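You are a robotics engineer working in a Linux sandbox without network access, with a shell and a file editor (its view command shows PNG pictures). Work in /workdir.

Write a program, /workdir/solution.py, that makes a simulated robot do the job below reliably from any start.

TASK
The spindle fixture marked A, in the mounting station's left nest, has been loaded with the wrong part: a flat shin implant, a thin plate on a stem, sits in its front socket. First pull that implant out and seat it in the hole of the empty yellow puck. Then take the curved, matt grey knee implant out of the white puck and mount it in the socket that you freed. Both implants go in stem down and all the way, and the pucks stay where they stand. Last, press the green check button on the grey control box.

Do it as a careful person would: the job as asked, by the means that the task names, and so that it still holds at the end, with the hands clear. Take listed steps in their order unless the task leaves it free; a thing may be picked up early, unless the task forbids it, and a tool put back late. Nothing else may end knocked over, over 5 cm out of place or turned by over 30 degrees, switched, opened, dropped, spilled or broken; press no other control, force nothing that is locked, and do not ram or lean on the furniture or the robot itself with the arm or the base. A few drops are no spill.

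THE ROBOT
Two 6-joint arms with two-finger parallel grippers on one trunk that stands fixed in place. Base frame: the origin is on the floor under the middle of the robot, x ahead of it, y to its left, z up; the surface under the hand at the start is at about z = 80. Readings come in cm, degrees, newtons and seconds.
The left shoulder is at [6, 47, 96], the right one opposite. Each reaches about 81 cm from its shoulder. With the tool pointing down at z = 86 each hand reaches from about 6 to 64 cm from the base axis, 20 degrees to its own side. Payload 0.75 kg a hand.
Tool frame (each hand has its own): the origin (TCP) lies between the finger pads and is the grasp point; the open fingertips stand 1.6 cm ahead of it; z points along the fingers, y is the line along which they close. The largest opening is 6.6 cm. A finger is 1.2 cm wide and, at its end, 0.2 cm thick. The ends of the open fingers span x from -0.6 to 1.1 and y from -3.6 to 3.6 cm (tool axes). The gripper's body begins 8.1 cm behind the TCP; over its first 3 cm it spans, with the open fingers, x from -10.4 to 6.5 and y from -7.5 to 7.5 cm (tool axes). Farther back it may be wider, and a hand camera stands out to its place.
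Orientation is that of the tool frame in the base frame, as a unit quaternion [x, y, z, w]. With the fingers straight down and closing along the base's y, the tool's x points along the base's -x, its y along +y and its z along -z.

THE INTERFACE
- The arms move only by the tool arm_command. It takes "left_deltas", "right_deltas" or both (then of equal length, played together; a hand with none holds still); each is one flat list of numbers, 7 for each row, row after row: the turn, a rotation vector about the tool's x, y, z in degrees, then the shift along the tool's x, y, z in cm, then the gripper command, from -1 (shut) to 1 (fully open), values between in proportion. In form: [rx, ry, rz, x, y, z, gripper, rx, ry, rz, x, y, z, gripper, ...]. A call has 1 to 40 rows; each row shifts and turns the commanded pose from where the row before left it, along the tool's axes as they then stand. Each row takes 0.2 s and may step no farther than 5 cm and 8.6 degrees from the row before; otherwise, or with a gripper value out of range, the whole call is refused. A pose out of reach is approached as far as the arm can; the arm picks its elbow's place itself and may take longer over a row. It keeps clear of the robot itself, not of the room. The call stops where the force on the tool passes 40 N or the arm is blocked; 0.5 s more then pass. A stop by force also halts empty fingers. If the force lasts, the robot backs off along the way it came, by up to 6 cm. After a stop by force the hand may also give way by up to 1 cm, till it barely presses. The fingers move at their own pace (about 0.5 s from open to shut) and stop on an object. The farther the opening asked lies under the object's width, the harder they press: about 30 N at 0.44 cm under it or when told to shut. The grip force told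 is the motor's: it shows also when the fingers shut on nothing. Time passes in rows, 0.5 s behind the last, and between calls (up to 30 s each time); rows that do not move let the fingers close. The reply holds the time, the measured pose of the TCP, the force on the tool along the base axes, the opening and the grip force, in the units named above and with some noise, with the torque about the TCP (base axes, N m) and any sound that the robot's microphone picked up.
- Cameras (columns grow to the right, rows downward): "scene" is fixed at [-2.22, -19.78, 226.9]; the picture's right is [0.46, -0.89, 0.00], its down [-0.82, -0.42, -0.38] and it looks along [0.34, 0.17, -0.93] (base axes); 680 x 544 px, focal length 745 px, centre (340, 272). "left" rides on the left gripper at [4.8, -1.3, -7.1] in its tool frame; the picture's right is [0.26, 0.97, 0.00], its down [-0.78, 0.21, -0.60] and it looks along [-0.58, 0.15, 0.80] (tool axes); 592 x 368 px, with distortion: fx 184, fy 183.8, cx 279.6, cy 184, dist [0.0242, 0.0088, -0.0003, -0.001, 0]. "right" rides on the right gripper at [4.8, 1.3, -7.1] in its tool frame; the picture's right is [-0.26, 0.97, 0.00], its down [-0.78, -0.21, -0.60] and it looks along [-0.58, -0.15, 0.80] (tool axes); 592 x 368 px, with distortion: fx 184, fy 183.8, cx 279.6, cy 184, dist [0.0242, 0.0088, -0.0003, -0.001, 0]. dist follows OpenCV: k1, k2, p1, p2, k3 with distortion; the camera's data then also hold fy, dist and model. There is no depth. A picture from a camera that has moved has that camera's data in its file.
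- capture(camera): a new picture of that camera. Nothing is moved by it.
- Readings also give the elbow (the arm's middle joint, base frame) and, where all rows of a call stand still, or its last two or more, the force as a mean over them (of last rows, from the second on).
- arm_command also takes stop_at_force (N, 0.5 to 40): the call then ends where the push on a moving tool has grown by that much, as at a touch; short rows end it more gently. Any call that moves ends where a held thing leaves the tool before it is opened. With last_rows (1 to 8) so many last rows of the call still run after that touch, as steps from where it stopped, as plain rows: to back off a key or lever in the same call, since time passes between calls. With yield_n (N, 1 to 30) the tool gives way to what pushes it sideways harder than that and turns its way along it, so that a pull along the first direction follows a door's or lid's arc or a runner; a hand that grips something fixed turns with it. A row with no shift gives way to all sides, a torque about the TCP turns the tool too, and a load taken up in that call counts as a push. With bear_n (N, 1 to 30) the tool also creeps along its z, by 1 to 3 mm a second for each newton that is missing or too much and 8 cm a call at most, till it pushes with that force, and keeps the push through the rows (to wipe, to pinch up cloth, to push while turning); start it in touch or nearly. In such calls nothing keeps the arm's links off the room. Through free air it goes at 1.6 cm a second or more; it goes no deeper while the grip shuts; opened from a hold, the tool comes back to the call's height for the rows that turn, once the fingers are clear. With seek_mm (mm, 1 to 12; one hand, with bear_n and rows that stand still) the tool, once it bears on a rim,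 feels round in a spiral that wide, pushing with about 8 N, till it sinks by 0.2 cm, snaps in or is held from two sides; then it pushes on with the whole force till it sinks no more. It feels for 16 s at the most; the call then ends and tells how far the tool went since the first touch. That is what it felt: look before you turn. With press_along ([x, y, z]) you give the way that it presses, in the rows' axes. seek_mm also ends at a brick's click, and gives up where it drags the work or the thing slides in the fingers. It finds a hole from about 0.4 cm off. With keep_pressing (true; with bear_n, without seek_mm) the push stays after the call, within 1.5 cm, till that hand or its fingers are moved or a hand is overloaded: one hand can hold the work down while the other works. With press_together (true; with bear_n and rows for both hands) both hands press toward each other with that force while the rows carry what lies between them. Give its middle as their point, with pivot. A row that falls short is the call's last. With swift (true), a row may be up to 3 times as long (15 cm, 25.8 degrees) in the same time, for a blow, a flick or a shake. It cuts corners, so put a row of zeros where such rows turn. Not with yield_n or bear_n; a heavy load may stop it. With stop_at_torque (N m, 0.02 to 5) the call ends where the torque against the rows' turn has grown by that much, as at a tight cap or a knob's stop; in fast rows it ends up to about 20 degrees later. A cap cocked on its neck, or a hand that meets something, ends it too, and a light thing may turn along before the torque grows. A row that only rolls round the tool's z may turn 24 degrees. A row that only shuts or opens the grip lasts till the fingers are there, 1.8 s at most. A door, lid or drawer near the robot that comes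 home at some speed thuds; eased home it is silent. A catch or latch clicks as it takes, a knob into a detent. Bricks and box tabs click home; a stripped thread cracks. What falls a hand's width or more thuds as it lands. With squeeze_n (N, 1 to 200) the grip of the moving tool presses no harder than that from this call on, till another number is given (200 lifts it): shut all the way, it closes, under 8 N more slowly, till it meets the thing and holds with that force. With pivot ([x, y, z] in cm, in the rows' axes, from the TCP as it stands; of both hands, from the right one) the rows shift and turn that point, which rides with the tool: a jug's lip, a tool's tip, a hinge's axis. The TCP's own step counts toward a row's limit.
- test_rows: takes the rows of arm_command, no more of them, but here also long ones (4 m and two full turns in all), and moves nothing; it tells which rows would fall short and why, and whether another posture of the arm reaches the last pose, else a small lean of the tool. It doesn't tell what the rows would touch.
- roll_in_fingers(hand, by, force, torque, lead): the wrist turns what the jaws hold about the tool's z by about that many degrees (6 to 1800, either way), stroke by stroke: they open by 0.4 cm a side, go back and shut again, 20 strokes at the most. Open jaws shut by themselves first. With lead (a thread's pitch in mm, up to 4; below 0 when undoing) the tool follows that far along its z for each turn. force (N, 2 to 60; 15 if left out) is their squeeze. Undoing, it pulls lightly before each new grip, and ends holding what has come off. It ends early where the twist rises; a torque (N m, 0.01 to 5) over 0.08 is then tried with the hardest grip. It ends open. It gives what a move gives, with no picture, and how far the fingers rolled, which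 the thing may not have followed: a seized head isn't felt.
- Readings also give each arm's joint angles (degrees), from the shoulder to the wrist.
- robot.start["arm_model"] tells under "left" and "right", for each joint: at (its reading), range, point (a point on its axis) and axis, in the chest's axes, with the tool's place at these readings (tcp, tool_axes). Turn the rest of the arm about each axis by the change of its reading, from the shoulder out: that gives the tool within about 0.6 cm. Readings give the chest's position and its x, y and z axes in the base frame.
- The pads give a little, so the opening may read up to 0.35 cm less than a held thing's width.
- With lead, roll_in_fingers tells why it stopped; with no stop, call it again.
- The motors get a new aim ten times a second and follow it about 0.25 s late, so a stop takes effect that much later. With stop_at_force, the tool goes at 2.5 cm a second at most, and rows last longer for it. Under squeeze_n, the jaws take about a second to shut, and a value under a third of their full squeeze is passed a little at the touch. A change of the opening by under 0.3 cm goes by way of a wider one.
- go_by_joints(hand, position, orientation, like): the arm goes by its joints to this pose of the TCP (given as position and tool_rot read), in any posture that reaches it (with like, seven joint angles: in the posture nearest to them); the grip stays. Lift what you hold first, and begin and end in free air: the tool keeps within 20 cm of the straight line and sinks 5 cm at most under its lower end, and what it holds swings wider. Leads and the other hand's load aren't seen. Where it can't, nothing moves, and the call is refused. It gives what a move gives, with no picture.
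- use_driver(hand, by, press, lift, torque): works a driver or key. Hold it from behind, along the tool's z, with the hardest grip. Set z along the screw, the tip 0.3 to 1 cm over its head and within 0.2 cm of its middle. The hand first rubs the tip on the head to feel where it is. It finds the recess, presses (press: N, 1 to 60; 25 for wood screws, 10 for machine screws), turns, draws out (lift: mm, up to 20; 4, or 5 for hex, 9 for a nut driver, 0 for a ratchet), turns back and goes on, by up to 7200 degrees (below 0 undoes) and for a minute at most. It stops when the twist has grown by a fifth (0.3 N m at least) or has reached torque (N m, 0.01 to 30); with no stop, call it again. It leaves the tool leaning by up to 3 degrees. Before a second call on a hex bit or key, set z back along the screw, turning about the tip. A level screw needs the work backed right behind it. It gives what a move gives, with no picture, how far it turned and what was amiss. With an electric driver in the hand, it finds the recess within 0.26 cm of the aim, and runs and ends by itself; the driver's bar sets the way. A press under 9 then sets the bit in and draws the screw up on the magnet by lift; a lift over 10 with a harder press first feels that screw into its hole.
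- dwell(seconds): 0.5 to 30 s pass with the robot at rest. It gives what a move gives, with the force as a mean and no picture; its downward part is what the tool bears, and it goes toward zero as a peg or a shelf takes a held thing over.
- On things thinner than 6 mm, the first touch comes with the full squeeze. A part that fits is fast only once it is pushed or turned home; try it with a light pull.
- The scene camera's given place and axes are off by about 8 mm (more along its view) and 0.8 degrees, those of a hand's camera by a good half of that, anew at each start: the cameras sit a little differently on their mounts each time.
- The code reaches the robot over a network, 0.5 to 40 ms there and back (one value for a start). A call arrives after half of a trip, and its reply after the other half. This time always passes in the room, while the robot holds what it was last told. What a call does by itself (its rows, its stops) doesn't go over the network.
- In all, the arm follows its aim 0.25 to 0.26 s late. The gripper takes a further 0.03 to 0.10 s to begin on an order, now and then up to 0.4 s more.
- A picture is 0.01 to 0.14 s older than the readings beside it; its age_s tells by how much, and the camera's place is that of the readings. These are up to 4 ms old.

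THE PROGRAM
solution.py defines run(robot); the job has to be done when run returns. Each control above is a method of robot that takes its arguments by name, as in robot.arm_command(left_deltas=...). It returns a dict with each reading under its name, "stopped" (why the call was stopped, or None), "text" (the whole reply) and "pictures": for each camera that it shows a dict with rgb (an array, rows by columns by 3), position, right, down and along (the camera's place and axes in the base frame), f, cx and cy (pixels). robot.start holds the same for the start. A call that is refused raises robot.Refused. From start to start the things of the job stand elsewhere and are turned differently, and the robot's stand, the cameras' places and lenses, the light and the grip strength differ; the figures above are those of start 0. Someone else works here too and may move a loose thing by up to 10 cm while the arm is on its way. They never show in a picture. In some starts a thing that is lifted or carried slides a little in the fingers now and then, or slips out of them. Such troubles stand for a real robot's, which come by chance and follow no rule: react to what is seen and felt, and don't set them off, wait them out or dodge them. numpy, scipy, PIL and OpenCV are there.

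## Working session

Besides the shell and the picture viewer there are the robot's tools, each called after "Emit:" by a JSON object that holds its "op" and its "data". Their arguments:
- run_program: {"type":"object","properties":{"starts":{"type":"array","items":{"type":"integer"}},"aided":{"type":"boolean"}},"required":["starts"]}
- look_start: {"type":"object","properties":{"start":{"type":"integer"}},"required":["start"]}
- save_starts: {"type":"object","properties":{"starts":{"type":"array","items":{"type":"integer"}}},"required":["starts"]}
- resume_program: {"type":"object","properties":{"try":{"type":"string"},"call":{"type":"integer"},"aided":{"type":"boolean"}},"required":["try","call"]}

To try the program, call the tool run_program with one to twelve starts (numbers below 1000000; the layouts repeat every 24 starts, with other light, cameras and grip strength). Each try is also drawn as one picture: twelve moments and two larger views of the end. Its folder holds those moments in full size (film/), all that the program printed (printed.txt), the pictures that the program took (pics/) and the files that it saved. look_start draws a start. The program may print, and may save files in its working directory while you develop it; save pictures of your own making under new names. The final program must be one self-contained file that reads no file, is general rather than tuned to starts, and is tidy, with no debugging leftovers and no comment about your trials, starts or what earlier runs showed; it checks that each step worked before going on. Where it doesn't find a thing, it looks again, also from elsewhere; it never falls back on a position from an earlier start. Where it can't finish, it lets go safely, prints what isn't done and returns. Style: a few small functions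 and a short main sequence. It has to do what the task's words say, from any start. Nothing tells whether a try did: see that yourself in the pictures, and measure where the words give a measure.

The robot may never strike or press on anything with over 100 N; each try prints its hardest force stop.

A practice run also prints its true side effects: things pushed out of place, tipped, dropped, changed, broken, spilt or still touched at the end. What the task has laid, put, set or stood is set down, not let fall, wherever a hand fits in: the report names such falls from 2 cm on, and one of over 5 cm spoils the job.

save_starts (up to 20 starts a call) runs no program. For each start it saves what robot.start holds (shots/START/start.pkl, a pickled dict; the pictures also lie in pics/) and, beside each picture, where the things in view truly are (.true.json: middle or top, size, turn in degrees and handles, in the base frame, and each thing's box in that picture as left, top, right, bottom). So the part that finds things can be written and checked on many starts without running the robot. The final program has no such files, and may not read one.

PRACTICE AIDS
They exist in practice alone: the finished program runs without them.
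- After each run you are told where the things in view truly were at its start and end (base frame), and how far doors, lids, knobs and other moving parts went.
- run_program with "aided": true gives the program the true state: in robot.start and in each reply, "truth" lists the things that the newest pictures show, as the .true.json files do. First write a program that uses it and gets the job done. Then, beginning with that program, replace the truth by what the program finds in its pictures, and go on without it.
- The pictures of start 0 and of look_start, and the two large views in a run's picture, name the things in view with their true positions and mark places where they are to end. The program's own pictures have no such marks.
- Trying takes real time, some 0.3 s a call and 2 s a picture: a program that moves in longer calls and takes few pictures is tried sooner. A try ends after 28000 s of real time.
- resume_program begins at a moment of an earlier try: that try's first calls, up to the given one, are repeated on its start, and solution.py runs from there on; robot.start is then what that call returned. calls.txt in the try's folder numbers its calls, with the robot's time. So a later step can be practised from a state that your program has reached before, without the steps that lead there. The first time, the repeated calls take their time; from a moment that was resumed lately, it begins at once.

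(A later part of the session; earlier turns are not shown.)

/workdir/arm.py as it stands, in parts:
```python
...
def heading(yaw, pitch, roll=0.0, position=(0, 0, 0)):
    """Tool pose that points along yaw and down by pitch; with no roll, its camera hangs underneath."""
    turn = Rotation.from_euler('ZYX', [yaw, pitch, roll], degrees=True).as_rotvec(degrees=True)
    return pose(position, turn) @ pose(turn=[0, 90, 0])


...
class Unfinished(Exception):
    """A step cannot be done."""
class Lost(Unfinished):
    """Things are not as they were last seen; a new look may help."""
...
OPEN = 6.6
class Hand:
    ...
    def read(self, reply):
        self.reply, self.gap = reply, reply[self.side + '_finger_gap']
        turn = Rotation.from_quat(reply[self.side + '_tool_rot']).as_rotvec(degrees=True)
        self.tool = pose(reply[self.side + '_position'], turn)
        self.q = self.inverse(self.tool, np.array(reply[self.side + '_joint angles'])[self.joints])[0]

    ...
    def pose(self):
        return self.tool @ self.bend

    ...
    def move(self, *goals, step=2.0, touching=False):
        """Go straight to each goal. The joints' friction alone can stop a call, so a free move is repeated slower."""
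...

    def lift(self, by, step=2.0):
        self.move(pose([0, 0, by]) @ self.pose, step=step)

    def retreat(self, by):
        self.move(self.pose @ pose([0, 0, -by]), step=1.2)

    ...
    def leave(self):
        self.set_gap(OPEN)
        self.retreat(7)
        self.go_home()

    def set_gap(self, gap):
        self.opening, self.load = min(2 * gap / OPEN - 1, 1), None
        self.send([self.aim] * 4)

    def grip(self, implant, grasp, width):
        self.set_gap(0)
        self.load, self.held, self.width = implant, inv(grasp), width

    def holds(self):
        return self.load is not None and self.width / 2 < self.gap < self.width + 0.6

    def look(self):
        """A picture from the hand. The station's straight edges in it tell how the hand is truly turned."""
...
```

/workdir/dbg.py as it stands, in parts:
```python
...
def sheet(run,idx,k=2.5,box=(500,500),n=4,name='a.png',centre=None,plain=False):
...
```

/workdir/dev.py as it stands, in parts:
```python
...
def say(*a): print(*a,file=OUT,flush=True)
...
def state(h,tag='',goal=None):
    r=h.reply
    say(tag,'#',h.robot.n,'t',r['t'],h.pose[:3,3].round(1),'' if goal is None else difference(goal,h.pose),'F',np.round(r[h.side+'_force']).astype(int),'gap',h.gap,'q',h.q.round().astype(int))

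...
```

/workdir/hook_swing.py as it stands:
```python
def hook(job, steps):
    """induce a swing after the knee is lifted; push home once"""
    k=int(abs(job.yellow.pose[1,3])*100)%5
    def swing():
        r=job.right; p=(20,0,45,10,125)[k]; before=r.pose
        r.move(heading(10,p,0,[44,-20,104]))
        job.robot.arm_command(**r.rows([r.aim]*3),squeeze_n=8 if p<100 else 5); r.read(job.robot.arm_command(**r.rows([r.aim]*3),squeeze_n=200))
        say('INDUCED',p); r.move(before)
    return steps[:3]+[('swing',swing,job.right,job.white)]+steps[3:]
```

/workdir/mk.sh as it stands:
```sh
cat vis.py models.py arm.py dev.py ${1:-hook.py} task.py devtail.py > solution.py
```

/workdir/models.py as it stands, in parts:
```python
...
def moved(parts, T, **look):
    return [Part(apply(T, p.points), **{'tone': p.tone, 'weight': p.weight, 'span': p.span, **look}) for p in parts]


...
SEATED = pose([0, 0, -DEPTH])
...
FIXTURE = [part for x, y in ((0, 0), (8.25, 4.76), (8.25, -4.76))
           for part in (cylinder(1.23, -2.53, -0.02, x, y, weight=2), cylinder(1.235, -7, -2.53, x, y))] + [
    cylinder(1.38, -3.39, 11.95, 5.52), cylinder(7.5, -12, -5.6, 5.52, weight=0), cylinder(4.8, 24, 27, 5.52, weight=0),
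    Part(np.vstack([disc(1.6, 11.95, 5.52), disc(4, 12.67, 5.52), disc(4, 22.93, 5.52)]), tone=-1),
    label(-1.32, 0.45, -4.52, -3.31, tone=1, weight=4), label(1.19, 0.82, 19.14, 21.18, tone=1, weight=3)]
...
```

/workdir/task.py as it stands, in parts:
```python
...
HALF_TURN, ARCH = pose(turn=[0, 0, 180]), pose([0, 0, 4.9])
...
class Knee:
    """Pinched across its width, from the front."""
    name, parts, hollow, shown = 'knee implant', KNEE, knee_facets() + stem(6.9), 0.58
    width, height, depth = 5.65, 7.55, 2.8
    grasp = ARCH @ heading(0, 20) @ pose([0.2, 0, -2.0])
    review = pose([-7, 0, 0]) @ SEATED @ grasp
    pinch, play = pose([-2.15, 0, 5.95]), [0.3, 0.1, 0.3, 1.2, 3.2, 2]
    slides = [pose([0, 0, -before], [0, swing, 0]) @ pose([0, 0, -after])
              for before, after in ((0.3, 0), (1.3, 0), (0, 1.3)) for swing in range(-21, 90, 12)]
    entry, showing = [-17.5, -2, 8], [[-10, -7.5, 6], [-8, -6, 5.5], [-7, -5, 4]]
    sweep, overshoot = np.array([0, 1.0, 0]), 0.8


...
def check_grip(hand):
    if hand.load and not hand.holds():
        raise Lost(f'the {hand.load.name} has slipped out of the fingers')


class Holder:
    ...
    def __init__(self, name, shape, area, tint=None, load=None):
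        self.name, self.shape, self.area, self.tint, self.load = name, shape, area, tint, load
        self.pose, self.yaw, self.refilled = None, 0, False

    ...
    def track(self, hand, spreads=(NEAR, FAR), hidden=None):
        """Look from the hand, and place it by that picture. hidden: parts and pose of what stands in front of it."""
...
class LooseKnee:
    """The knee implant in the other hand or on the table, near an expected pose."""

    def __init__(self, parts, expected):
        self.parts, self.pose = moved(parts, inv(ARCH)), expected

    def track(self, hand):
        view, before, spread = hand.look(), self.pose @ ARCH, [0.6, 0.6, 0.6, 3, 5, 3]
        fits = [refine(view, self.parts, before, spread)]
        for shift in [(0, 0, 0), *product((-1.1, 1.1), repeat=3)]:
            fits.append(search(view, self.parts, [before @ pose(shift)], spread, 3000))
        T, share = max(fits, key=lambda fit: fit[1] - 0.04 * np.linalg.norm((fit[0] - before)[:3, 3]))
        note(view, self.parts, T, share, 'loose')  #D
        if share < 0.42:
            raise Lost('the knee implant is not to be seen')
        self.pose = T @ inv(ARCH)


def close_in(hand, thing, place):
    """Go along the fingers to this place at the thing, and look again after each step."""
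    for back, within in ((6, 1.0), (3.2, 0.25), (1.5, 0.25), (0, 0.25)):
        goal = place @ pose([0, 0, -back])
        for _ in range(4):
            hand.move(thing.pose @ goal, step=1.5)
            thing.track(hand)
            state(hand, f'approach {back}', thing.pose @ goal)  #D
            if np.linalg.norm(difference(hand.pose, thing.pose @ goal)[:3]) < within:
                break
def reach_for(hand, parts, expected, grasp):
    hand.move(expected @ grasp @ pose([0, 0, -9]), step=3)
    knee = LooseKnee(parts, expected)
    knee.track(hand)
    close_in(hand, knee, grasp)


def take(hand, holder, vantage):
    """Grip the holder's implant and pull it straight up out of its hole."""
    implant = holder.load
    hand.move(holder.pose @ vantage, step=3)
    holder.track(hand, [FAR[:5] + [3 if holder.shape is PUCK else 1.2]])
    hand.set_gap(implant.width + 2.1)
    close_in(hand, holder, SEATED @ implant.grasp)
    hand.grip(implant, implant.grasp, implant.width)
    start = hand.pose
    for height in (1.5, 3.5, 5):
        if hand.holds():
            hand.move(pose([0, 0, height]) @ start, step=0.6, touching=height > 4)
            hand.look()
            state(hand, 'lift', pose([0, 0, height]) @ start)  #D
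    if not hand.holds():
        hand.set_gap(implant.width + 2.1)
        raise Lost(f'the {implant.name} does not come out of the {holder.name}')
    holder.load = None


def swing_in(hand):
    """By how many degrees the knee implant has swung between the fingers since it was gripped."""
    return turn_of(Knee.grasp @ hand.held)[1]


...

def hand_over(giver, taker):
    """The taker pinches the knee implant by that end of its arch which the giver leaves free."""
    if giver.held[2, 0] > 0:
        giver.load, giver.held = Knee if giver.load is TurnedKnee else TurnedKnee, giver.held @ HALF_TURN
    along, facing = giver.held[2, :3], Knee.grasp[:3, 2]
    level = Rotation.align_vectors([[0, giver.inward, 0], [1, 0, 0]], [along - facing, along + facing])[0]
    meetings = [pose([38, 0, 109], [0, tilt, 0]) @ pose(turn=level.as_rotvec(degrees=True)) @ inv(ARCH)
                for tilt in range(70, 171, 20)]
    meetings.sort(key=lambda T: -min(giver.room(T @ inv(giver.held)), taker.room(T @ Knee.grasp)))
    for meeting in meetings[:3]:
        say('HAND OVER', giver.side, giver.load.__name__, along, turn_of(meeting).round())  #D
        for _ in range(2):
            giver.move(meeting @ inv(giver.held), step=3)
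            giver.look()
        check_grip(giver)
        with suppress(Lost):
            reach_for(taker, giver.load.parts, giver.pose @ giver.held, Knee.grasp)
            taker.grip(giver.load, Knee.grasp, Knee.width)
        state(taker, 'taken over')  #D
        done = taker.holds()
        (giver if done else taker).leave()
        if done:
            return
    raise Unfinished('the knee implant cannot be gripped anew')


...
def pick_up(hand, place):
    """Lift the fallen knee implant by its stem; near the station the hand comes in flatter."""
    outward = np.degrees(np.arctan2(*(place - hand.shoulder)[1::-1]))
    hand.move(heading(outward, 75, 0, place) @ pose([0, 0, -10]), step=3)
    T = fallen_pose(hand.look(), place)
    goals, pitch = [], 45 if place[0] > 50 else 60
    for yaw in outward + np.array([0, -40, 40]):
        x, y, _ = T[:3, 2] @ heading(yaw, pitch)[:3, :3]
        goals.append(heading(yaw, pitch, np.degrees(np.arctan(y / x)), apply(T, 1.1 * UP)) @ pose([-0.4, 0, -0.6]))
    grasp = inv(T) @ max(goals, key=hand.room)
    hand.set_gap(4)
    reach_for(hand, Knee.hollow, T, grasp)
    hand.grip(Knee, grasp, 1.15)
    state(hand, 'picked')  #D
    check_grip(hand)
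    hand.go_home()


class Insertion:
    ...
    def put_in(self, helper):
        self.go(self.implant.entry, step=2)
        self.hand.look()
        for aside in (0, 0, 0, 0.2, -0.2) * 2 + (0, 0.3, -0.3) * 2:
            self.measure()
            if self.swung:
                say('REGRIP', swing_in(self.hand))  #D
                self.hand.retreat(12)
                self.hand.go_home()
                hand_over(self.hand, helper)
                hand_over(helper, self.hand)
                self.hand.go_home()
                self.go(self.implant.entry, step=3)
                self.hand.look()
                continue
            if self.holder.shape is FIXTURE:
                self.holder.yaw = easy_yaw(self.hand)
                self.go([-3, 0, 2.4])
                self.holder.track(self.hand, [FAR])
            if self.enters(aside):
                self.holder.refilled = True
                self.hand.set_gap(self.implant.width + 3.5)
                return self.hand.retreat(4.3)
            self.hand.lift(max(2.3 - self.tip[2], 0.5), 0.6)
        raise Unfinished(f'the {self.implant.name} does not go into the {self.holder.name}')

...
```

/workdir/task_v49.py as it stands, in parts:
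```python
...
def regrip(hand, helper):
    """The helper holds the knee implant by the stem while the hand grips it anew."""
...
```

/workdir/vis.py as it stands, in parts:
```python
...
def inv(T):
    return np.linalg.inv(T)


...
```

Emit:
{"op": "run_program", "data": {"starts": [72,2,4,9,13,20], "aided": true}}

```text
start 72: the program ran to its end; ended at 205 s after 122 calls; force stops 0; side effects: casting is still touched; picture: runs/053_start72/film.png
truly, at the start (base frame, cm): flat shin implant middle [69.4, -19.0, 105.6], turned -90.0 degrees; yellow puck socket top [42.9, -35.6, 82.0], turned 23.0 degrees; matt knee implant middle [44.0, -11.0, 85.9], turned -90.0 degrees; fixture A socket 1 top [69.5, -19.0, 103.0], turned -90.0 degrees; check button middle [61.7, 35.0, 86.8], slid to -0.0 (shut 0.0, open 0.5); carrier puck middle [42.9, -35.6, 82.3], turned 23.0 degrees; emergency stop button middle [62.7, 52.8, 88.7], slid to 0.0 (shut 0.0, open 0.9); nest selector switch middle [62.0, 46.5, 87.1], turned to -40.0 degrees (shut -40.0, open 40.0); turn button middle [61.7, 40.5, 86.8], slid to -0.0 (shut 0.0, open 0.5)
truly, at the end (base frame, cm): flat shin implant middle [43.0, -35.8, 84.6], turned -121.0 degrees; matt knee implant middle [39.1, -9.8, 108.4], turned 167.0 degrees; fixture A socket 1 top [69.5, -19.0, 103.0], turned -90.0 degrees; check button middle [61.7, 35.0, 86.8], slid to -0.0 (shut 0.0, open 0.5); carrier puck middle [44.0, -11.0, 82.3], turned -90.0 degrees; catch tray middle [60.5, -20.0, 80.7], turned -90.0 degrees; carrier puck middle [43.1, -35.9, 82.3], turned 23.0 degrees; spindle fixture middle [75.0, -19.0, 119.0], turned -90.0 degrees; left turning nest middle [75.0, -19.0, 95.9],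 turned to -0.0 degrees (shut 0.0, open 360.0); emergency stop button middle [62.7, 52.8, 88.7], slid to 0.0 (shut 0.0, open 0.9); nest selector switch middle [62.0, 46.5, 87.1], turned to -40.0 degrees (shut -40.0, open 40.0); turn button middle [61.7, 40.5, 86.8], slid to -0.0 (shut 0.0, open 0.5)
truly, parts that move: check button slides from 0 (shut) to 5 (open) mm: -0 at the start, -0 to -0 on the way, -0 at the end; emergency stop button slides from 0 (shut) to 9 (open) mm: 0 at the start, 0 to 0 on the way, 0 at the end; nest selector switch turns from -40 (shut) to 40 (open) degrees: -40 at the start, -40 to -40 on the way, -40 at the end; turn button slides from 0 (shut) to 5 (open) mm: -0 at the start, -0 to -0 on the way, -0 at the end; left turning nest turns from 0 (shut) to 360 (open) degrees: -0 at the start, -0 to -0 on the way, -0 at the end; right turning nest turns from 0 (shut) to 360 (open) degrees: 0 at the start, 0 to 0 on the way, 0 at the end; hold-down plate slides from 0 (shut) to 80 (open) mm: -0 at the start, -0 to -0 on the way, -0 at the end; middle table drawer slides from 0 (shut) to 380 (open) mm: 0 at the start, 0 to 0 on the way, 0 at the end
Stopped: the knee implant cannot be gripped anew. Not done: mount the knee implant in the fixture; press the check button

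start 2: the program ran to its end; ended at 280 s after 164 calls; force stops 0; side effects: none; picture: runs/053_start2/film.png
truly, at the start (base frame, cm): flat shin implant middle [69.4, -19.0, 105.6], turned -90.0 degrees; yellow puck socket top [40.8, -34.3, 82.0], turned -157.0 degrees; matt knee implant middle [44.0, -11.0, 85.9], turned -90.0 degrees; check button middle [61.7, 35.0, 86.8], slid to -0.0 (shut 0.0, open 0.5); carrier puck middle [40.8, -34.3, 82.3], turned -157.0 degrees; emergency stop button middle [62.7, 52.8, 88.7], slid to 0.0 (shut 0.0, open 0.9); nest selector switch middle [62.0, 46.5, 87.1], turned to -40.0 degrees (shut -40.0, open 40.0); turn button middle [61.7, 40.5, 86.8], slid to -0.0 (shut 0.0, open 0.5)
truly, at the end (base frame, cm): flat shin implant middle [40.9, -34.2, 84.6], turned -112.0 degrees; yellow puck socket top [41.0, -34.3, 82.0], turned -157.0 degrees; matt knee implant middle [69.3, -19.0, 106.9], turned -77.0 degrees; check button middle [61.7, 35.0, 86.8], slid to -0.0 (shut 0.0, open 0.5); carrier puck middle [41.0, -34.3, 82.3], turned -157.0 degrees; emergency stop button middle [62.7, 52.8, 88.7], slid to 0.0 (shut 0.0, open 0.9); nest selector switch middle [62.0, 46.5, 87.1], turned to -40.0 degrees (shut -40.0, open 40.0); turn button middle [61.7, 40.5, 86.8], slid to -0.0 (shut 0.0, open 0.5)
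truly, parts that move: check button slides from 0 (shut) to 5 (open) mm: -0 at the start, -0 to 5 on the way, -0 at the end; emergency stop button slides from 0 (shut) to 9 (open) mm: 0 at the start, 0 to 0 on the way, 0 at the end; nest selector switch turns from -40 (shut) to 40 (open) degrees: -40 at the start, -40 to -40 on the way, -40 at the end; turn button slides from 0 (shut) to 5 (open) mm: -0 at the start, -0 to -0 on the way, -0 at the end; left turning nest turns from 0 (shut) to 360 (open) degrees: -0 at the start, -0 to -0 on the way, 0 at the end; right turning nest turns from 0 (shut) to 360 (open) degrees: 0 at the start, 0 to 0 on the way, 0 at the end; hold-down plate slides from 0 (shut) to 80 (open) mm: -0 at the start, -0 to -0 on the way, -0 at the end; middle table drawer slides from 0 (shut) to 380 (open) mm: 0 at the start, 0 to 0 on the way, 0 at the end

start 4: the program ran to its end; ended at 293 s after 188 calls; force stops 1, the hardest at 40 N; side effects: none; picture: runs/053_start4/film.png
truly, at the start (base frame, cm): flat shin implant middle [69.4, -19.0, 105.6], turned -90.0 degrees; yellow puck socket top [34.4, -26.9, 82.0], turned 111.0 degrees; matt knee implant middle [44.0, -11.0, 85.9], turned -90.0 degrees; check button middle [61.7, 35.0, 86.8], slid to -0.0 (shut 0.0, open 0.5); carrier puck middle [34.4, -26.9, 82.3], turned 111.0 degrees; emergency stop button middle [62.7, 52.8, 88.7], slid to 0.0 (shut 0.0, open 0.9); nest selector switch middle [62.0, 46.5, 87.1], turned to -40.0 degrees (shut -40.0, open 40.0); turn button middle [61.7, 40.5, 86.8], slid to -0.0 (shut 0.0, open 0.5)
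truly, at the end (base frame, cm): flat shin implant middle [34.2, -26.8, 84.6], turned -105.0 degrees; yellow puck socket top [34.3, -26.9, 82.0], turned 112.0 degrees; matt knee implant middle [69.3, -19.1, 106.9], turned -76.0 degrees; check button middle [61.7, 35.0, 86.8], slid to -0.0 (shut 0.0, open 0.5); carrier puck middle [34.3, -26.9, 82.3], turned 112.0 degrees; emergency stop button middle [62.7, 52.8, 88.7], slid to 0.0 (shut 0.0, open 0.9); nest selector switch middle [62.0, 46.5, 87.1], turned to -40.0 degrees (shut -40.0, open 40.0); turn button middle [61.7, 40.5, 86.8], slid to -0.0 (shut 0.0, open 0.5); catch tray middle [60.5, -52.0, 80.7], turned -90.0 degrees
truly, parts that move: check button slides from 0 (shut) to 5 (open) mm: -0 at the start, -0 to 5 on the way, -0 at the end; emergency stop button slides from 0 (shut) to 9 (open) mm: 0 at the start, 0 to 0 on the way, 0 at the end; nest selector switch turns from -40 (shut) to 40 (open) degrees: -40 at the start, -40 to -40 on the way, -40 at the end; turn button slides from 0 (shut) to 5 (open) mm: -0 at the start, -0 to -0 on the way, -0 at the end; left turning nest turns from 0 (shut) to 360 (open) degrees: -0 at the start, -0.1 to -0 on the way, -0 at the end; right turning nest turns from 0 (shut) to 360 (open) degrees: 0 at the start, 0 to 0 on the way, 0 at the end; middle table drawer slides from 0 (shut) to 380 (open) mm: 0 at the start, 0 to 0 on the way, 0 at the end; hold-down plate slides from 0 (shut) to 80 (open) mm: -0 at the start, -0 to -0 on the way, -0 at the end

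start 9: the program ran to its end; ended at 298 s after 171 calls; force stops 1, the hardest at 40 N; side effects: none; picture: runs/053_start9/film.png
truly, at the start (base frame, cm): flat shin implant middle [69.4, -19.0, 105.6], turned -90.0 degrees; yellow puck socket top [36.2, -25.9, 82.0], turned 141.0 degrees; matt knee implant middle [44.0, -11.0, 85.9], turned -90.0 degrees; fixture A socket 1 top [69.5, -19.0, 103.0], turned -90.0 degrees; check button middle [61.7, 35.0, 86.8], slid to -0.0 (shut 0.0, open 0.5); carrier puck middle [36.2, -25.9, 82.3], turned 141.0 degrees; emergency stop button middle [62.7, 52.8, 88.7], slid to 0.0 (shut 0.0, open 0.9); nest selector switch middle [62.0, 46.5, 87.1], turned to -40.0 degrees (shut -40.0, open 40.0); turn button middle [61.7, 40.5, 86.8], slid to -0.0 (shut 0.0, open 0.5)
truly, at the end (base frame, cm): flat shin implant middle [36.4, -25.8, 84.6], turned -120.0 degrees; matt knee implant middle [69.4, -19.0, 106.9], turned -78.0 degrees; fixture A socket 1 top [69.5, -19.0, 103.0], turned -90.0 degrees; check button middle [61.7, 35.0, 86.8], slid to -0.0 (shut 0.0, open 0.5); emergency stop button middle [62.7, 52.8, 88.7], slid to 0.0 (shut 0.0, open 0.9); nest selector switch middle [62.0, 46.5, 87.1], turned to -40.0 degrees (shut -40.0, open 40.0); turn button middle [61.7, 40.5, 86.8], slid to -0.0 (shut 0.0, open 0.5); carrier puck middle [36.5, -25.9, 82.3], turned 142.0 degrees
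truly, parts that move: check button slides from 0 (shut) to 5 (open) mm: -0 at the start, -0 to 4.5 on the way, -0 at the end; emergency stop button slides from 0 (shut) to 9 (open) mm: 0 at the start, 0 to 0 on the way, 0 at the end; nest selector switch turns from -40 (shut) to 40 (open) degrees: -40 at the start, -40 to -40 on the way, -40 at the end; turn button slides from 0 (shut) to 5 (open) mm: -0 at the start, -0 to -0 on the way, -0 at the end; left turning nest turns from 0 (shut) to 360 (open) degrees: -0 at the start, -0 to -0 on the way, -0 at the end; right turning nest turns from 0 (shut) to 360 (open) degrees: 0 at the start, 0 to 0 on the way, 0 at the end; hold-down plate slides from 0 (shut) to 80 (open) mm: -0 at the start, -0 to -0 on the way, -0 at the end; middle table drawer slides from 0 (shut) to 380 (open) mm: 0 at the start, 0 to 0 on the way, 0 at the end

start 13: the program ran to its end; ended at 170 s after 111 calls; force stops 0; side effects: none; picture: runs/053_start13/film.png
truly, at the start (base frame, cm): flat shin implant middle [69.4, -19.0, 105.6], turned -90.0 degrees; yellow puck socket top [48.8, -37.8, 82.0], turned 19.0 degrees; matt knee implant middle [44.0, -11.0, 85.9], turned -90.0 degrees; check button middle [61.7, 35.0, 86.8], slid to -0.0 (shut 0.0, open 0.5); carrier puck middle [48.8, -37.8, 82.3], turned 19.0 degrees; emergency stop button middle [62.7, 52.8, 88.7], slid to 0.0 (shut 0.0, open 0.9); nest selector switch middle [62.0, 46.5, 87.1], turned to -40.0 degrees (shut -40.0, open 40.0); turn button middle [61.7, 40.5, 86.8], slid to -0.0 (shut 0.0, open 0.5)
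truly, at the end (base frame, cm): flat shin implant middle [49.0, -37.7, 84.6], turned -124.0 degrees; yellow puck socket top [49.1, -37.8, 82.0], turned 19.0 degrees; matt knee implant middle [69.4, -19.0, 106.9], turned -76.0 degrees; check button middle [61.7, 35.0, 86.8], slid to -0.0 (shut 0.0, open 0.5); carrier puck middle [49.1, -37.8, 82.3], turned 19.0 degrees; emergency stop button middle [62.7, 52.8, 88.7], slid to 0.0 (shut 0.0, open 0.9); nest selector switch middle [62.0, 46.5, 87.1], turned to -40.0 degrees (shut -40.0, open 40.0); turn button middle [61.7, 40.5, 86.8], slid to -0.0 (shut 0.0, open 0.5)
truly, parts that move: check button slides from 0 (shut) to 5 (open) mm: -0 at the start, -0 to 5 on the way, -0 at the end; emergency stop button slides from 0 (shut) to 9 (open) mm: 0 at the start, 0 to 0 on the way, 0 at the end; nest selector switch turns from -40 (shut) to 40 (open) degrees: -40 at the start, -40 to -40 on the way, -40 at the end; turn button slides from 0 (shut) to 5 (open) mm: -0 at the start, -0 to -0 on the way, -0 at the end; left turning nest turns from 0 (shut) to 360 (open) degrees: -0 at the start, -0.1 to -0 on the way, -0.1 at the end; right turning nest turns from 0 (shut) to 360 (open) degrees: 0 at the start, 0 to 0 on the way, 0 at the end; middle table drawer slides from 0 (shut) to 380 (open) mm: 0 at the start, 0 to 0 on the way, 0 at the end; hold-down plate slides from 0 (shut) to 80 (open) mm: -0 at the start, -0 to -0 on the way, -0 at the end

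start 20: the program ran to its end; ended at 461 s after 238 calls; force stops 0; side effects: none; picture: runs/053_start20/film.png
truly, at the start (base frame, cm): flat shin implant middle [69.4, -19.0, 105.6], turned -90.0 degrees; yellow puck socket top [44.0, -23.4, 82.0], turned 166.0 degrees; matt knee implant middle [44.0, -11.0, 85.9], turned -90.0 degrees; check button middle [61.7, 35.0, 86.8], slid to -0.0 (shut 0.0, open 0.5); emergency stop button middle [62.7, 52.8, 88.7], slid to 0.0 (shut 0.0, open 0.9); nest selector switch middle [62.0, 46.5, 87.1], turned to -40.0 degrees (shut -40.0, open 40.0); turn button middle [61.7, 40.5, 86.8], slid to -0.0 (shut 0.0, open 0.5); carrier puck middle [44.0, -23.4, 82.3], turned 166.0 degrees
truly, at the end (base frame, cm): flat shin implant middle [44.2, -23.4, 84.6], turned -98.0 degrees; yellow puck socket top [44.3, -23.4, 82.0], turned 166.0 degrees; matt knee implant middle [69.4, -19.0, 106.9], turned -74.0 degrees; check button middle [61.7, 35.0, 86.8], slid to -0.0 (shut 0.0, open 0.5); emergency stop button middle [62.7, 52.8, 88.7], slid to 0.0 (shut 0.0, open 0.9); nest selector switch middle [62.0, 46.5, 87.1], turned to -40.0 degrees (shut -40.0, open 40.0); turn button middle [61.7, 40.5, 86.8], slid to -0.0 (shut 0.0, open 0.5)
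truly, parts that move: check button slides from 0 (shut) to 5 (open) mm: -0 at the start, -0 to 5 on the way, -0 at the end; emergency stop button slides from 0 (shut) to 9 (open) mm: 0 at the start, 0 to 0 on the way, 0 at the end; nest selector switch turns from -40 (shut) to 40 (open) degrees: -40 at the start, -40 to -40 on the way, -40 at the end; turn button slides from 0 (shut) to 5 (open) mm: -0 at the start, -0 to -0 on the way, -0 at the end; left turning nest turns from 0 (shut) to 360 (open) degrees: -0 at the start, -0 to -0 on the way, -0 at the end; right turning nest turns from 0 (shut) to 360 (open) degrees: 0 at the start, 0 to 0 on the way, 0 at the end; hold-down plate slides from 0 (shut) to 80 (open) mm: -0 at the start, -0 to -0 on the way, -0 at the end; middle table drawer slides from 0 (shut) to 380 (open) mm: 0 at the start, 0 to 0 on the way, 0 at the end
```

```bash
cd /workdir && for s in 72 2 4 9 20; do echo == $s; grep -E "INDUCED|REGRIP|MEASURE knee|HAND OVER|loose|taken|LOST|UNF|!!|SLID" runs/053_start$s/dev.txt | grep -v click | awk '/ loose /{printf "%s:%s ", $2, $NF; next} {print}' | sed 's/  */ /g' | cut -c1-210 | head -30; done
```

```text
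== 72
INDUCED 20
MEASURE knee implant [-0.6 -0.05 -0.11] [-0.9 58.7 -1.7] tip [-6.71 -0.11 0.91] 0.64 5.66
REGRIP 58.684328151733084
HAND OVER right TurnedKnee [-0.78 -0.02 0.63] [-112. 124. 57.]
38:0.46 39:0.41 taken over # 94 t 142.6 [ 37.5 8.6 110.1] F [-12 6 -1] gap 6.6 q [ 29 10 103 89 68 88]
HAND OVER right TurnedKnee [-0.78 -0.02 0.63] [ 97. -119. -73.]
42:0.37 taken over # 104 t 164.8 [ 39.6 10.9 110.8] F [2 1 4] gap 6.6 q [ 25 11 101 88 73 112]
HAND OVER right TurnedKnee [-0.78 -0.02 0.63] [-112. 113. 34.]
45:0.4 taken over # 114 t 188.1 [ 38.7 10.9 109.3] F [3 1 5] gap 6.6 q [ 27 6 108 89 63 72]
UNFINISHED the knee implant cannot be gripped anew
== 2
INDUCED 10
MEASURE knee implant [-1.02 0.16 -0.18] [-0.9 66.9 -3. ] tip [-7.8 0.14 1.46] 0.51 5.62
REGRIP 66.92379025314783
HAND OVER right TurnedKnee [-0.68 -0.05 0.73] [ 95. -120. -78.]
38:0.83 39:0.84 40:0.84 41:0.85 42:0.85 taken over # 101 t 157.7 [ 38.9 2.8 108.4] F [-12 6 0] gap 5.65 q [ 34 21 91 91 67 115]
HAND OVER left Knee [-0.94 -0. -0.34] [47. 47. 81.]
45:0.77 46:0.79 47:0.8 48:0.75 49:0.73 taken over # 120 t 199.6 [ 37.1 -2.6 109.4] F [-10 -8 0] gap 5.66 q [ 35 21 87 90 65 -48]
MEASURE knee implant [ 0.41 -0.02 -0.08] [ 0.2 1.6 -0.6] tip [ 0.25 -0.02 -0.13] 0.79 5.66
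== 4
 !! 63 arm_command ["right hand out of reach, approached as far as the arm can: row 4 (row 4: the arm would meet the robot's body; short by 1.0 cm and 0.0 degrees)"]
INDUCED 10
MEASURE knee implant [-0.69 -0.06 -0.11] [ 0.6 65.7 0.1] tip [-7.38 0. 1.43] 0.56 5.68
REGRIP 65.71520352660745
HAND OVER right TurnedKnee [-0.7 -0. 0.72] [-109. 120. 54.]
37:0.85 38:0.88 39:0.84 40:0.84 41:0.87 42:0.85 43:0.86 taken over # 120 t 163.2 [ 37.8 3.8 109.2] F [-9 7 0] gap 5.66 q [35 14 99 99 58 91]
HAND OVER left Knee [-0.94 -0. -0.34] [31. 31. 86.]
46:0.85 47:0.84 48:0.79 49:0.81 50:0.77 51:0.76 taken over # 141 t 207.7 [ 37.7 -3.5 109.4] F [-9 -8 -1] gap 5.65 q [ 35 17 89 82 65 -58]
 !! 143 arm_command ['stopped in row 6 (left hand): the force on the tool passed its limit at 40 N (the readings are from after the stop); the commanded pose is now the measured one']
MEASURE knee implant [ 0.65 -0.03 0.11] [0.5 3.6 0.9] tip [ 0.28 0.05 -0.01] 0.77 5.63
== 9
INDUCED 10
MEASURE knee implant [ 0.33 -0.17 0.36] [ 1.5 66.5 1.4] tip [-6.42 -0.05 1.97] 0.58 5.66
REGRIP 66.50403928254035
HAND OVER right TurnedKnee [-0.69 0.02 0.73] [-108. 120. 52.]
37:0.78 38:0.77 39:0.76 40:0.75 41:0.74 42:0.78 taken over # 101 t 158.7 [ 38.8 2.5 110.3] F [-6 6 1] gap 5.63 q [37 14 96 96 50 88]
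HAND OVER left Knee [-0.94 -0. -0.34] [16. 16. 89.]
45:0.47 46:0.58 47:0.68 48:0.78 49:0.76 50:0.79 51:0.77 52:0.77 taken over # 126 t 212.6 [ 37. -1.3 107.5] F [-8 -7 3] gap 5.62 q [ 45 23 111 143 69 -131]
MEASURE knee implant [ 0.05 -0.03 0.14] [-0.7 1. 1.7] tip [-0.06 -0.04 0.1 ] 0.8 5.63
== 20
INDUCED 10
MEASURE knee implant [0.23 0.06 0.36] [ 0.5 63.9 3.6] tip [-6.31 0.03 1.76] 0.69 5.66
REGRIP 63.87717347201676
HAND OVER right TurnedKnee [-0.72 0.06 0.69] [-108. 118. 44.]
37:0.85 38:0.84 39:0.83 40:0.83 41:0.83 42:0.82 43:0.82 taken over # 103 t 165.3 [ 37.4 2.8 109.4] F [-12 11 0] gap 5.62 q [37 14 97 92 56 84]
HAND OVER left Knee [-0.94 -0. -0.34] [16. 16. 89.]
46:0.54 47:0.59 48:0.62 49:0.59 50:0.57 51:0.58 52:0.62 53:0.61 54:0.56 taken over # 130 t 225.4 [ 37.4 -1. 107.3] F [ 0 -3 2] gap 5.85 q [ 37 23 92 101 65 -103]
 !! 132 arm_command ['heard: thud, thud', 'stopped in row 7 (right hand): the held thing left the tool; the commanded pose is now the measured one']
LOST the knee implant has slipped out of the fingers
64:0.61 65:0.63 66:0.62 67:0.59 68:0.56 HAND OVER left Knee [-0.72 -0.47 0.5 ] [ 96. 121. -20.]
71:0.63 72:0.73 73:0.68 74:0.72 75:0.74 76:0.72 77:0.73 taken over # 192 t 374.5 [ 38.7 -3. 109.5] F [12 7 0] gap 5.6 q [33 27 75 84 79 84]
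MEASURE knee implant [-0.25 0.08 -0.17] [ 0.4 -0.1 -1.3] tip [-0.24 0.08 -0.17] 0.84 5.6
```

```bash
cd /workdir && python -c "
from dbg import *
sheet('053_start72',[35,38,42,45],k=2,box=(480,480))" && cp mine/a.png mine/b.png; python -c "
from dbg import *
sheet('053_start20',[46,48,52,54],k=2,box=(480,480))"; python -c "
import cv2,numpy as np
cv2.imwrite('/workdir/mine/c.png',np.vstack([cv2.imread('/workdir/mine/b.png'),cv2.imread('/workdir/mine/a.png')]))"; sed -n 138,146p runs/053_start4/calls.txt | cut -c1-200
```

```text
138 199.4 s capture
139 203.4 s arm_command
140 203.5 s capture
141 207.7 s arm_command
142 209.2 s arm_command
143 210.9 s arm_command
144 213.5 s arm_command
145 214.4 s arm_command
146 219.9 s arm_command
```

View /workdir/mine/c.png

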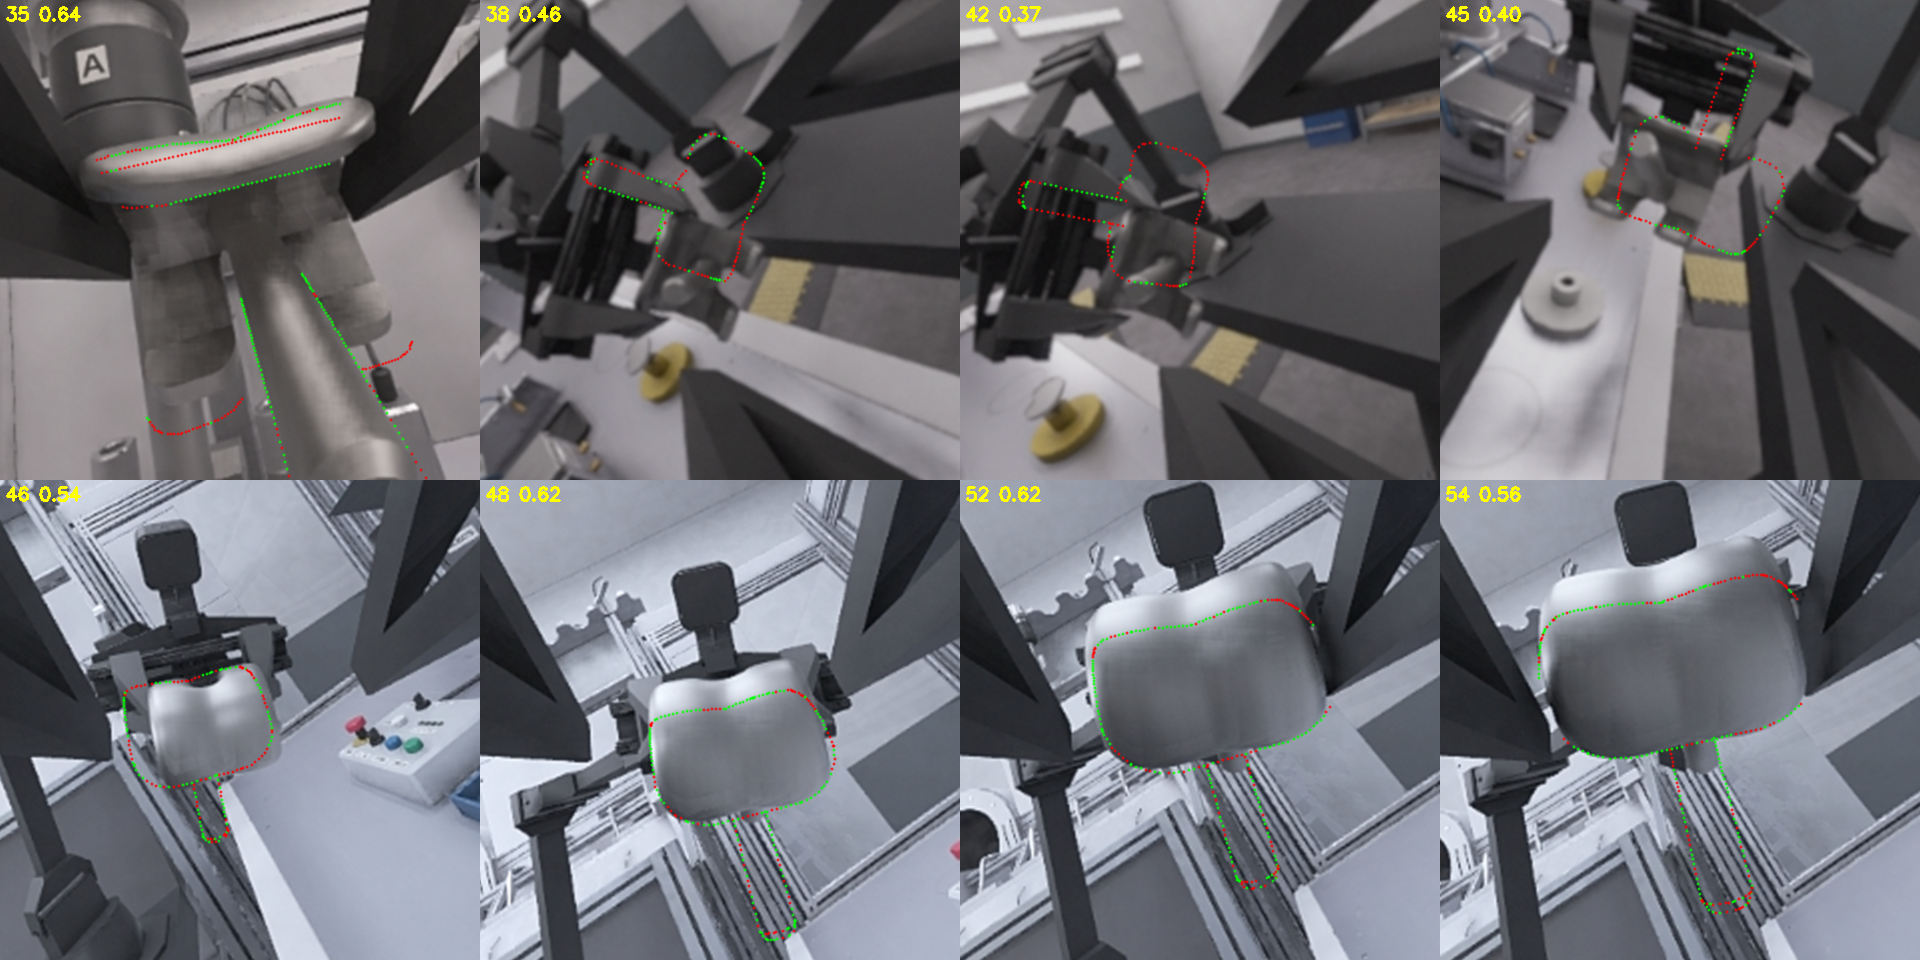

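```bash
cd /workdir && sed -n '/^def swing_in/,/^class Insertion/p' task_v50.py | grep -v '#D$' | sed -n '1,/^def hand_over/p'; grep -n -B3 -A22 "def put_in" task_v50.py | grep -v '#D$' | sed -n 4,18p;  sed -n '/^class HandedKnee/,/^def close_in/p' task_v49.py; diff <(sed -n '/^def swing_in/,/^class Insertion/p' task_v49.py) <(sed -n '/^def swing_in/,/^class Insertion/p' task_v50.py) | grep '^<'
```

```text
def swing_in(hand):
    """By how many degrees the knee implant has swung between the fingers since it was gripped."""
    return turn_of(Knee.grasp @ hand.held)[1]


def easy_yaw(hand):
    """The direction from which the knee implant reaches the fixture with neither elbow nor wrist nearly straight."""
    return 14 - swing_in(hand) / 2


def between(hand):
    """A pose of the hand on its way to the other one, or back."""
    return heading(45 * hand.inward, 55, 0, [42, -15 * hand.inward, 106])


def hold_out(hand):
    """Hold the knee implant out to the other hand; returns where it is then."""
    meeting = pose([37, -4, 103], [0, 0, 90 * hand.inward]) @ pose(turn=[0, swing_in(hand) / 2, 0]) @ inv(hand.held)
    for goal in (between(hand), meeting, meeting):
        hand.move(goal, step=3)
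        hand.look()
    check_grip(hand)
    return hand.pose @ hand.held


def reach_for(hand, parts, expected, grasp):
    hand.move(expected @ grasp @ pose([0, 0, -10]), step=3)
    knee = LooseKnee(parts, expected)
    knee.track(hand)
    close_in(hand, knee, grasp)


def take_over(hand, implant, expected):
    """Pinch the knee implant that the other hand holds."""
    for _ in range(3):
        hand.set_gap(OPEN)
        hand.retreat(7)
        close_in(hand, LooseKnee(implant.parts, expected), Knee.grasp)
        hand.grip(implant, Knee.grasp, Knee.width)
        if hand.holds():
            return
    raise Unfinished('the knee implant cannot be gripped anew')


def part_hands(hand, helper, goal):
    helper.set_gap(OPEN)
    helper.retreat(8)
    helper.move(helper.home, step=3)
    for way in (between(hand), goal):
        hand.move(way, step=3)
        hand.look()


def regrip(hand, helper):
    """The helper holds the knee implant by the stem while the hand grips it anew."""
    before, implant, expected = hand.pose, hand.load, hold_out(hand)
    reach_for(helper, implant.parts, expected, Knee.stem_grasp)
    helper.grip(implant, Knee.stem_grasp, 1.15)
    if helper.holds():
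        take_over(hand, implant, expected)
    part_hands(hand, helper, before)


def hand_over(hand, helper):
340:    def put_in(self, helper):
341-        self.go(self.implant.entry, step=2)
342-        self.hand.look()
343-        for aside in (0, 0, 0, 0.2, -0.2) * 2 + (0, 0.3, -0.3) * 2:
344-            self.measure()
345-            if self.swung:
346-                regrip(self.hand, helper)
347-                continue
348-            if self.holder.shape is FIXTURE:
349-                self.holder.yaw = easy_yaw(self.hand)
350-                self.go([-3, 0, 2.4])
351-                self.holder.track(self.hand, [FAR])
352-            if self.enters(aside):
353-                self.holder.refilled = True
354-                self.hand.set_gap(self.implant.width + 3.5)
class HandedKnee:
    """The knee implant in the other hand, near an expected pose."""
    MIDDLE = pose([0, 0, 4.5])

    def __init__(self, expected):
        self.expected = self.pose = expected

    def track(self, hand):
        view, guesses = hand.look(), [self.expected @ self.MIDDLE, self.pose @ self.MIDDLE]
        T, share = search(view, moved(KNEE, inv(self.MIDDLE)), guesses, [0.8, 0.8, 0.8, 2, 4.5, 2], 25000)
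        note(view, KNEE, T @ inv(self.MIDDLE), share, 'handed')  #D
        if share > 0.4:
            self.pose = T @ inv(self.MIDDLE)


def close_in(hand, thing, place):
< def regrip(hand, helper):
<     """The helper holds the knee implant by the stem while the hand grips it anew."""
<     say('REGRIP', swing_in(hand))  #D
<     before, between = hand.pose, heading(45, 55, 0, [42, -15, 106])
<     meeting = pose([37, -4, 103], [0, 0, 90]) @ pose(turn=[0, swing_in(hand) / 2, 0]) @ inv(hand.held)
<     for goal in (between, meeting, meeting):
<     expected = hand.pose @ hand.held
<     helper.move(expected @ Knee.stem_grasp @ pose([0, 0, -10]), step=3)
<     knee = HandedKnee(expected)
<     knee.track(helper)
<     close_in(helper, knee, Knee.stem_grasp)
<     helper.grip(Knee, Knee.stem_grasp, 1.15)
<     state(helper, 'stem gripped')  #D
<     if helper.holds():
<         for _ in range(3):
<             hand.set_gap(OPEN)
<             hand.retreat(7)
<             close_in(hand, HandedKnee(expected), Knee.grasp)
<             hand.grip(Knee, Knee.grasp, Knee.width)
<             if hand.holds():
<                 break
<         else:
<             raise Unfinished('the knee implant cannot be gripped anew')
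<     for goal in (between, before):
<         hand.move(goal, step=3)
```

```bash
cd /workdir && grep -n "stem_grasp =" task_v49.py; for f in $(grep -l " handed " runs/*/dev.txt | tail -14); do echo -n "$f: "; grep -E " handed |stem gripped|REGRIP" $f | awk '/ handed /{printf "%s ", $NF; next} /stem/{printf "| "; next} {printf "\n   R%d: ", $2}'; echo; done | cut -c1-200
```

```text
33:    stem_grasp = pose([0.5, 0, 1.5]) @ heading(180, 15)
runs/030_start24/dev.txt: 
   R59: 0.84 0.79 0.8 0.81 0.77 0.78 0.76 0.73 0.76 | 0.53 0.54 0.63 0.56 0.56 0.56 0.53 0.71 0.65 0.73 
runs/031_start29/dev.txt: 
   R41: 0.75 0.82 0.8 0.78 0.85 | 0.76 0.75 0.73 0.76 
runs/031_start32/dev.txt: 
   R60: 0.37 0.47 0.46 0.48 0.68 0.77 0.78 0.81 | 0.56 0.55 0.58 0.55 0.64 0.72 0.67 0.64 
runs/031_start33/dev.txt: 
   R65: 0.7 0.78 0.78 0.78 0.79 0.82 0.81 | 0.6 0.81 0.74 0.72 0.74 
runs/034_start28/dev.txt: 
   R59: 0.83 0.87 0.83 0.82 0.84 | 0.79 0.75 0.78 0.73 0.76 
runs/034_start31/dev.txt: 
   R21: 0.66 0.76 0.75 0.81 0.8 | 0.59 0.6 0.61 0.61 0.58 0.56 0.6 
   R34: 0.73 0.82 0.76 0.83 0.82 | 0.66 0.6 0.59 0.59 0.59 0.68 0.63 
   R13: 0.68 0.75 0.72 0.72 0.68 0.74 0.7 0.8 | 0.58 0.61 0.56 0.47 0.5 0.57 0.62 0.6 
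runs/034_start42/dev.txt: 
   R17: 0.77 0.77 0.78 0.78 0.76 0.83 | 0.75 0.75 0.66 0.64 0.7 0.71 0.68 
runs/036_start42/dev.txt: 
   R13: 0.69 0.81 0.77 0.78 0.84 | 0.75 0.78 0.69 0.73 0.74 0.69 0.72 0.7 0.68 
   R15: 0.73 0.78 0.75 0.76 0.76 0.83 | 0.72 0.72 0.74 0.71 0.71 
```

```bash
cd /workdir && python - <<'E'
s=open('task.py').read()
def rep(a,b,n=1):
    global s
    assert s.count(a)==n,(a,s.count(a))
    s=s.replace(a,b)
rep("""    review = pose([-7, 0, 0]) @ SEATED @ grasp
""","""    stem_grasp, stem_width = pose([0.5, 0, 1.5]) @ heading(180, 15), 1.15
    review = pose([-7, 0, 0]) @ SEATED @ grasp
""")
rep('''    def __init__(self, parts, expected):
        self.parts, self.pose = moved(parts, inv(ARCH)), expected
''','''    def __init__(self, implant, expected, parts=None):
        self.implant, self.pose, self.parts = implant, expected, moved(parts or implant.parts, inv(ARCH))
''')
rep('''        self.pose = T @ inv(ARCH)

''','''        self.pose = T @ inv(ARCH)

    def gets_into(self, hand, grasp, width):
        with suppress(Lost):
            hand.move(self.pose @ grasp @ pose([0, 0, -9]), step=3)
            self.track(hand)
            close_in(hand, self, grasp)
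            hand.grip(self.implant, grasp, width)
        state(hand, 'taken')  #D
        return hand.holds()

''')
a=s.index('def reach_for('); b=s.index('def take(')
s=s[:a]+s[b:]
rep('''def hand_over(giver, taker):''','''def regrip(hand, helper):
    """The helper holds the knee implant by the stem while the hand pinches it anew."""
    say('REGRIP', swing_in(hand))  #D
    before, implant, between = hand.pose, hand.load, heading(45, 55, 0, [42, -15, 106])
    meeting = pose([37, -4, 103], [0, 0, 90]) @ pose(turn=[0, swing_in(hand) / 2, 0]) @ inv(hand.held)
    hand.visit(between, meeting, meeting)
    check_grip(hand)
    expected = hand.pose @ hand.held
    if LooseKnee(implant, expected).gets_into(helper, Knee.stem_grasp, Knee.stem_width):
        for _ in range(3):
            hand.set_gap(OPEN)
            hand.retreat(7)
            if LooseKnee(implant, expected).gets_into(hand, Knee.grasp, Knee.width):
                break
        else:
            raise Unfinished('the knee implant cannot be gripped anew')
    helper.leave()
    hand.visit(between, before)


def hand_over(giver, taker):''')
a=s.index("        for _ in range(2):\n            giver.move("); b=s.index("    raise Unfinished('the knee implant cannot be gripped anew')\n\n\ndef fallen")
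s=s[:a]+'''        giver.visit(meeting @ inv(giver.held), meeting @ inv(giver.held))
        check_grip(giver)
        if LooseKnee(giver.load, giver.pose @ giver.held).gets_into(taker, Knee.grasp, Knee.width):
            return giver.leave()
        taker.leave()
'''+s[b:]
rep("    raise Unfinished('the knee implant cannot be gripped anew')\n\n\ndef fallen","    raise Unfinished('the knee implant cannot be handed over')\n\n\ndef fallen")
rep('''    grasp = inv(T) @ max(goals, key=hand.room)
    hand.set_gap(4)
    reach_for(hand, Knee.hollow, T, grasp)
    hand.grip(Knee, grasp, 1.15)
    state(hand, 'picked')  #D
    check_grip(hand)
''','''    hand.set_gap(4)
    if not LooseKnee(Knee, T, Knee.hollow).gets_into(hand, inv(T) @ max(goals, key=hand.room), Knee.stem_width):
        raise Lost('the fallen knee implant cannot be picked up')
''')
a=s.index("                say('REGRIP', swing_in(self.hand))"); b=s.index("                continue\n            if self.holder.shape is FIXTURE")
s=s[:a]+"                regrip(self.hand, helper)\n"+s[b:]
open('task.py','w').write(s)
s=open('arm.py').read()
rep('''    def lift(self, by''','''    def visit(self, *goals):
        """Make long moves, and look after each how the hand is truly turned."""
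        for goal in goals:
            self.move(goal, step=3)
            self.look()

    def lift(self, by''')
open('arm.py','w').write(s)
E
sed -n '/^class Job/,/def press_button/p' task.py | grep -n "recover_knee" ; sh mk.sh hook_swing.py; python -c "import solution"; diff <(sed -n '/^class Job/,$p' task_v49.py) <(sed -n '/^class Job/,$p' task.py)
```

```text
57:    def recover_knee(self):
80:                self.recover_knee()
10c10
<         view = scene_view(robot)
---
>         self.first_view, self.knee = scene_view(robot), Knee
12c12
<             self.spot(holder, [view.copy()])
---
>             self.spot(holder, [self.first_view.copy()])
31c31
<                 if swing is None or self.left.load:
---
>                 if swing is None or self.left.holds():
35c35
<             hand.swing(swing if hand is self.right else -swing)
---
>             hand.turn_to(np.r_[swing * hand.inward, hand.q[1:]])
45c45,46
<         if self.right.load:
---
>         if not self.yellow.refilled:
>             check_grip(self.right)
56,57c57,70
<     def mount_knee(self):
<         insertion = Insertion(self.right, Knee, self.fixture)
---
>     def recover_knee(self):
>         """Find where the knee implant has fallen, and get it back into the right hand."""
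>         for hand in (self.right, self.left):
>             hand.set_gap(OPEN)
>             hand.go_home()
>         view = scene_view(self.robot).cover(PUCK, self.white.pose).cover(PUCK + moved(SHIN, SEATED), self.yellow.pose)
>         view.cover(GRIPPER, self.right.pose).cover(GRIPPER, self.left.pose)
>         before, now = self.first_view.rgb.mean(2), view.rgb.mean(2)
>         darker = np.maximum(before - now, 0) / (before + 40)
>         place, merit = strongest_spot(view, darker, grid(26, 62, -70, 70, TABLE + 2.9, 0.25), 3)
>         say('darker', place, merit)  #D
>         if merit < 0.1:
>             raise Lost('the knee implant has slipped out of the fingers and is not to be found on the table')
>         pick_up(self.right if place[1] < 0 else self.left, place)
58a72,80
>             hand_over(self.right, self.left)
>         hand_over(self.left, self.right)
>         self.right.go_home()
>         self.knee = self.right.load
> 
>     def mount_knee(self):
>         if not self.fixture.refilled:
>             if not self.right.holds():
>                 self.recover_knee()
60,61c82,83
<             insertion.put_in(self.left)
<         insertion.check()
---
>             Insertion(self.right, self.knee, self.fixture).put_in(self.left)
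>         Insertion(self.right, self.knee, self.fixture).check()
81c103
<                 return hand.move(hand.home, step=3)
---
>                 return hand.go_home()
```

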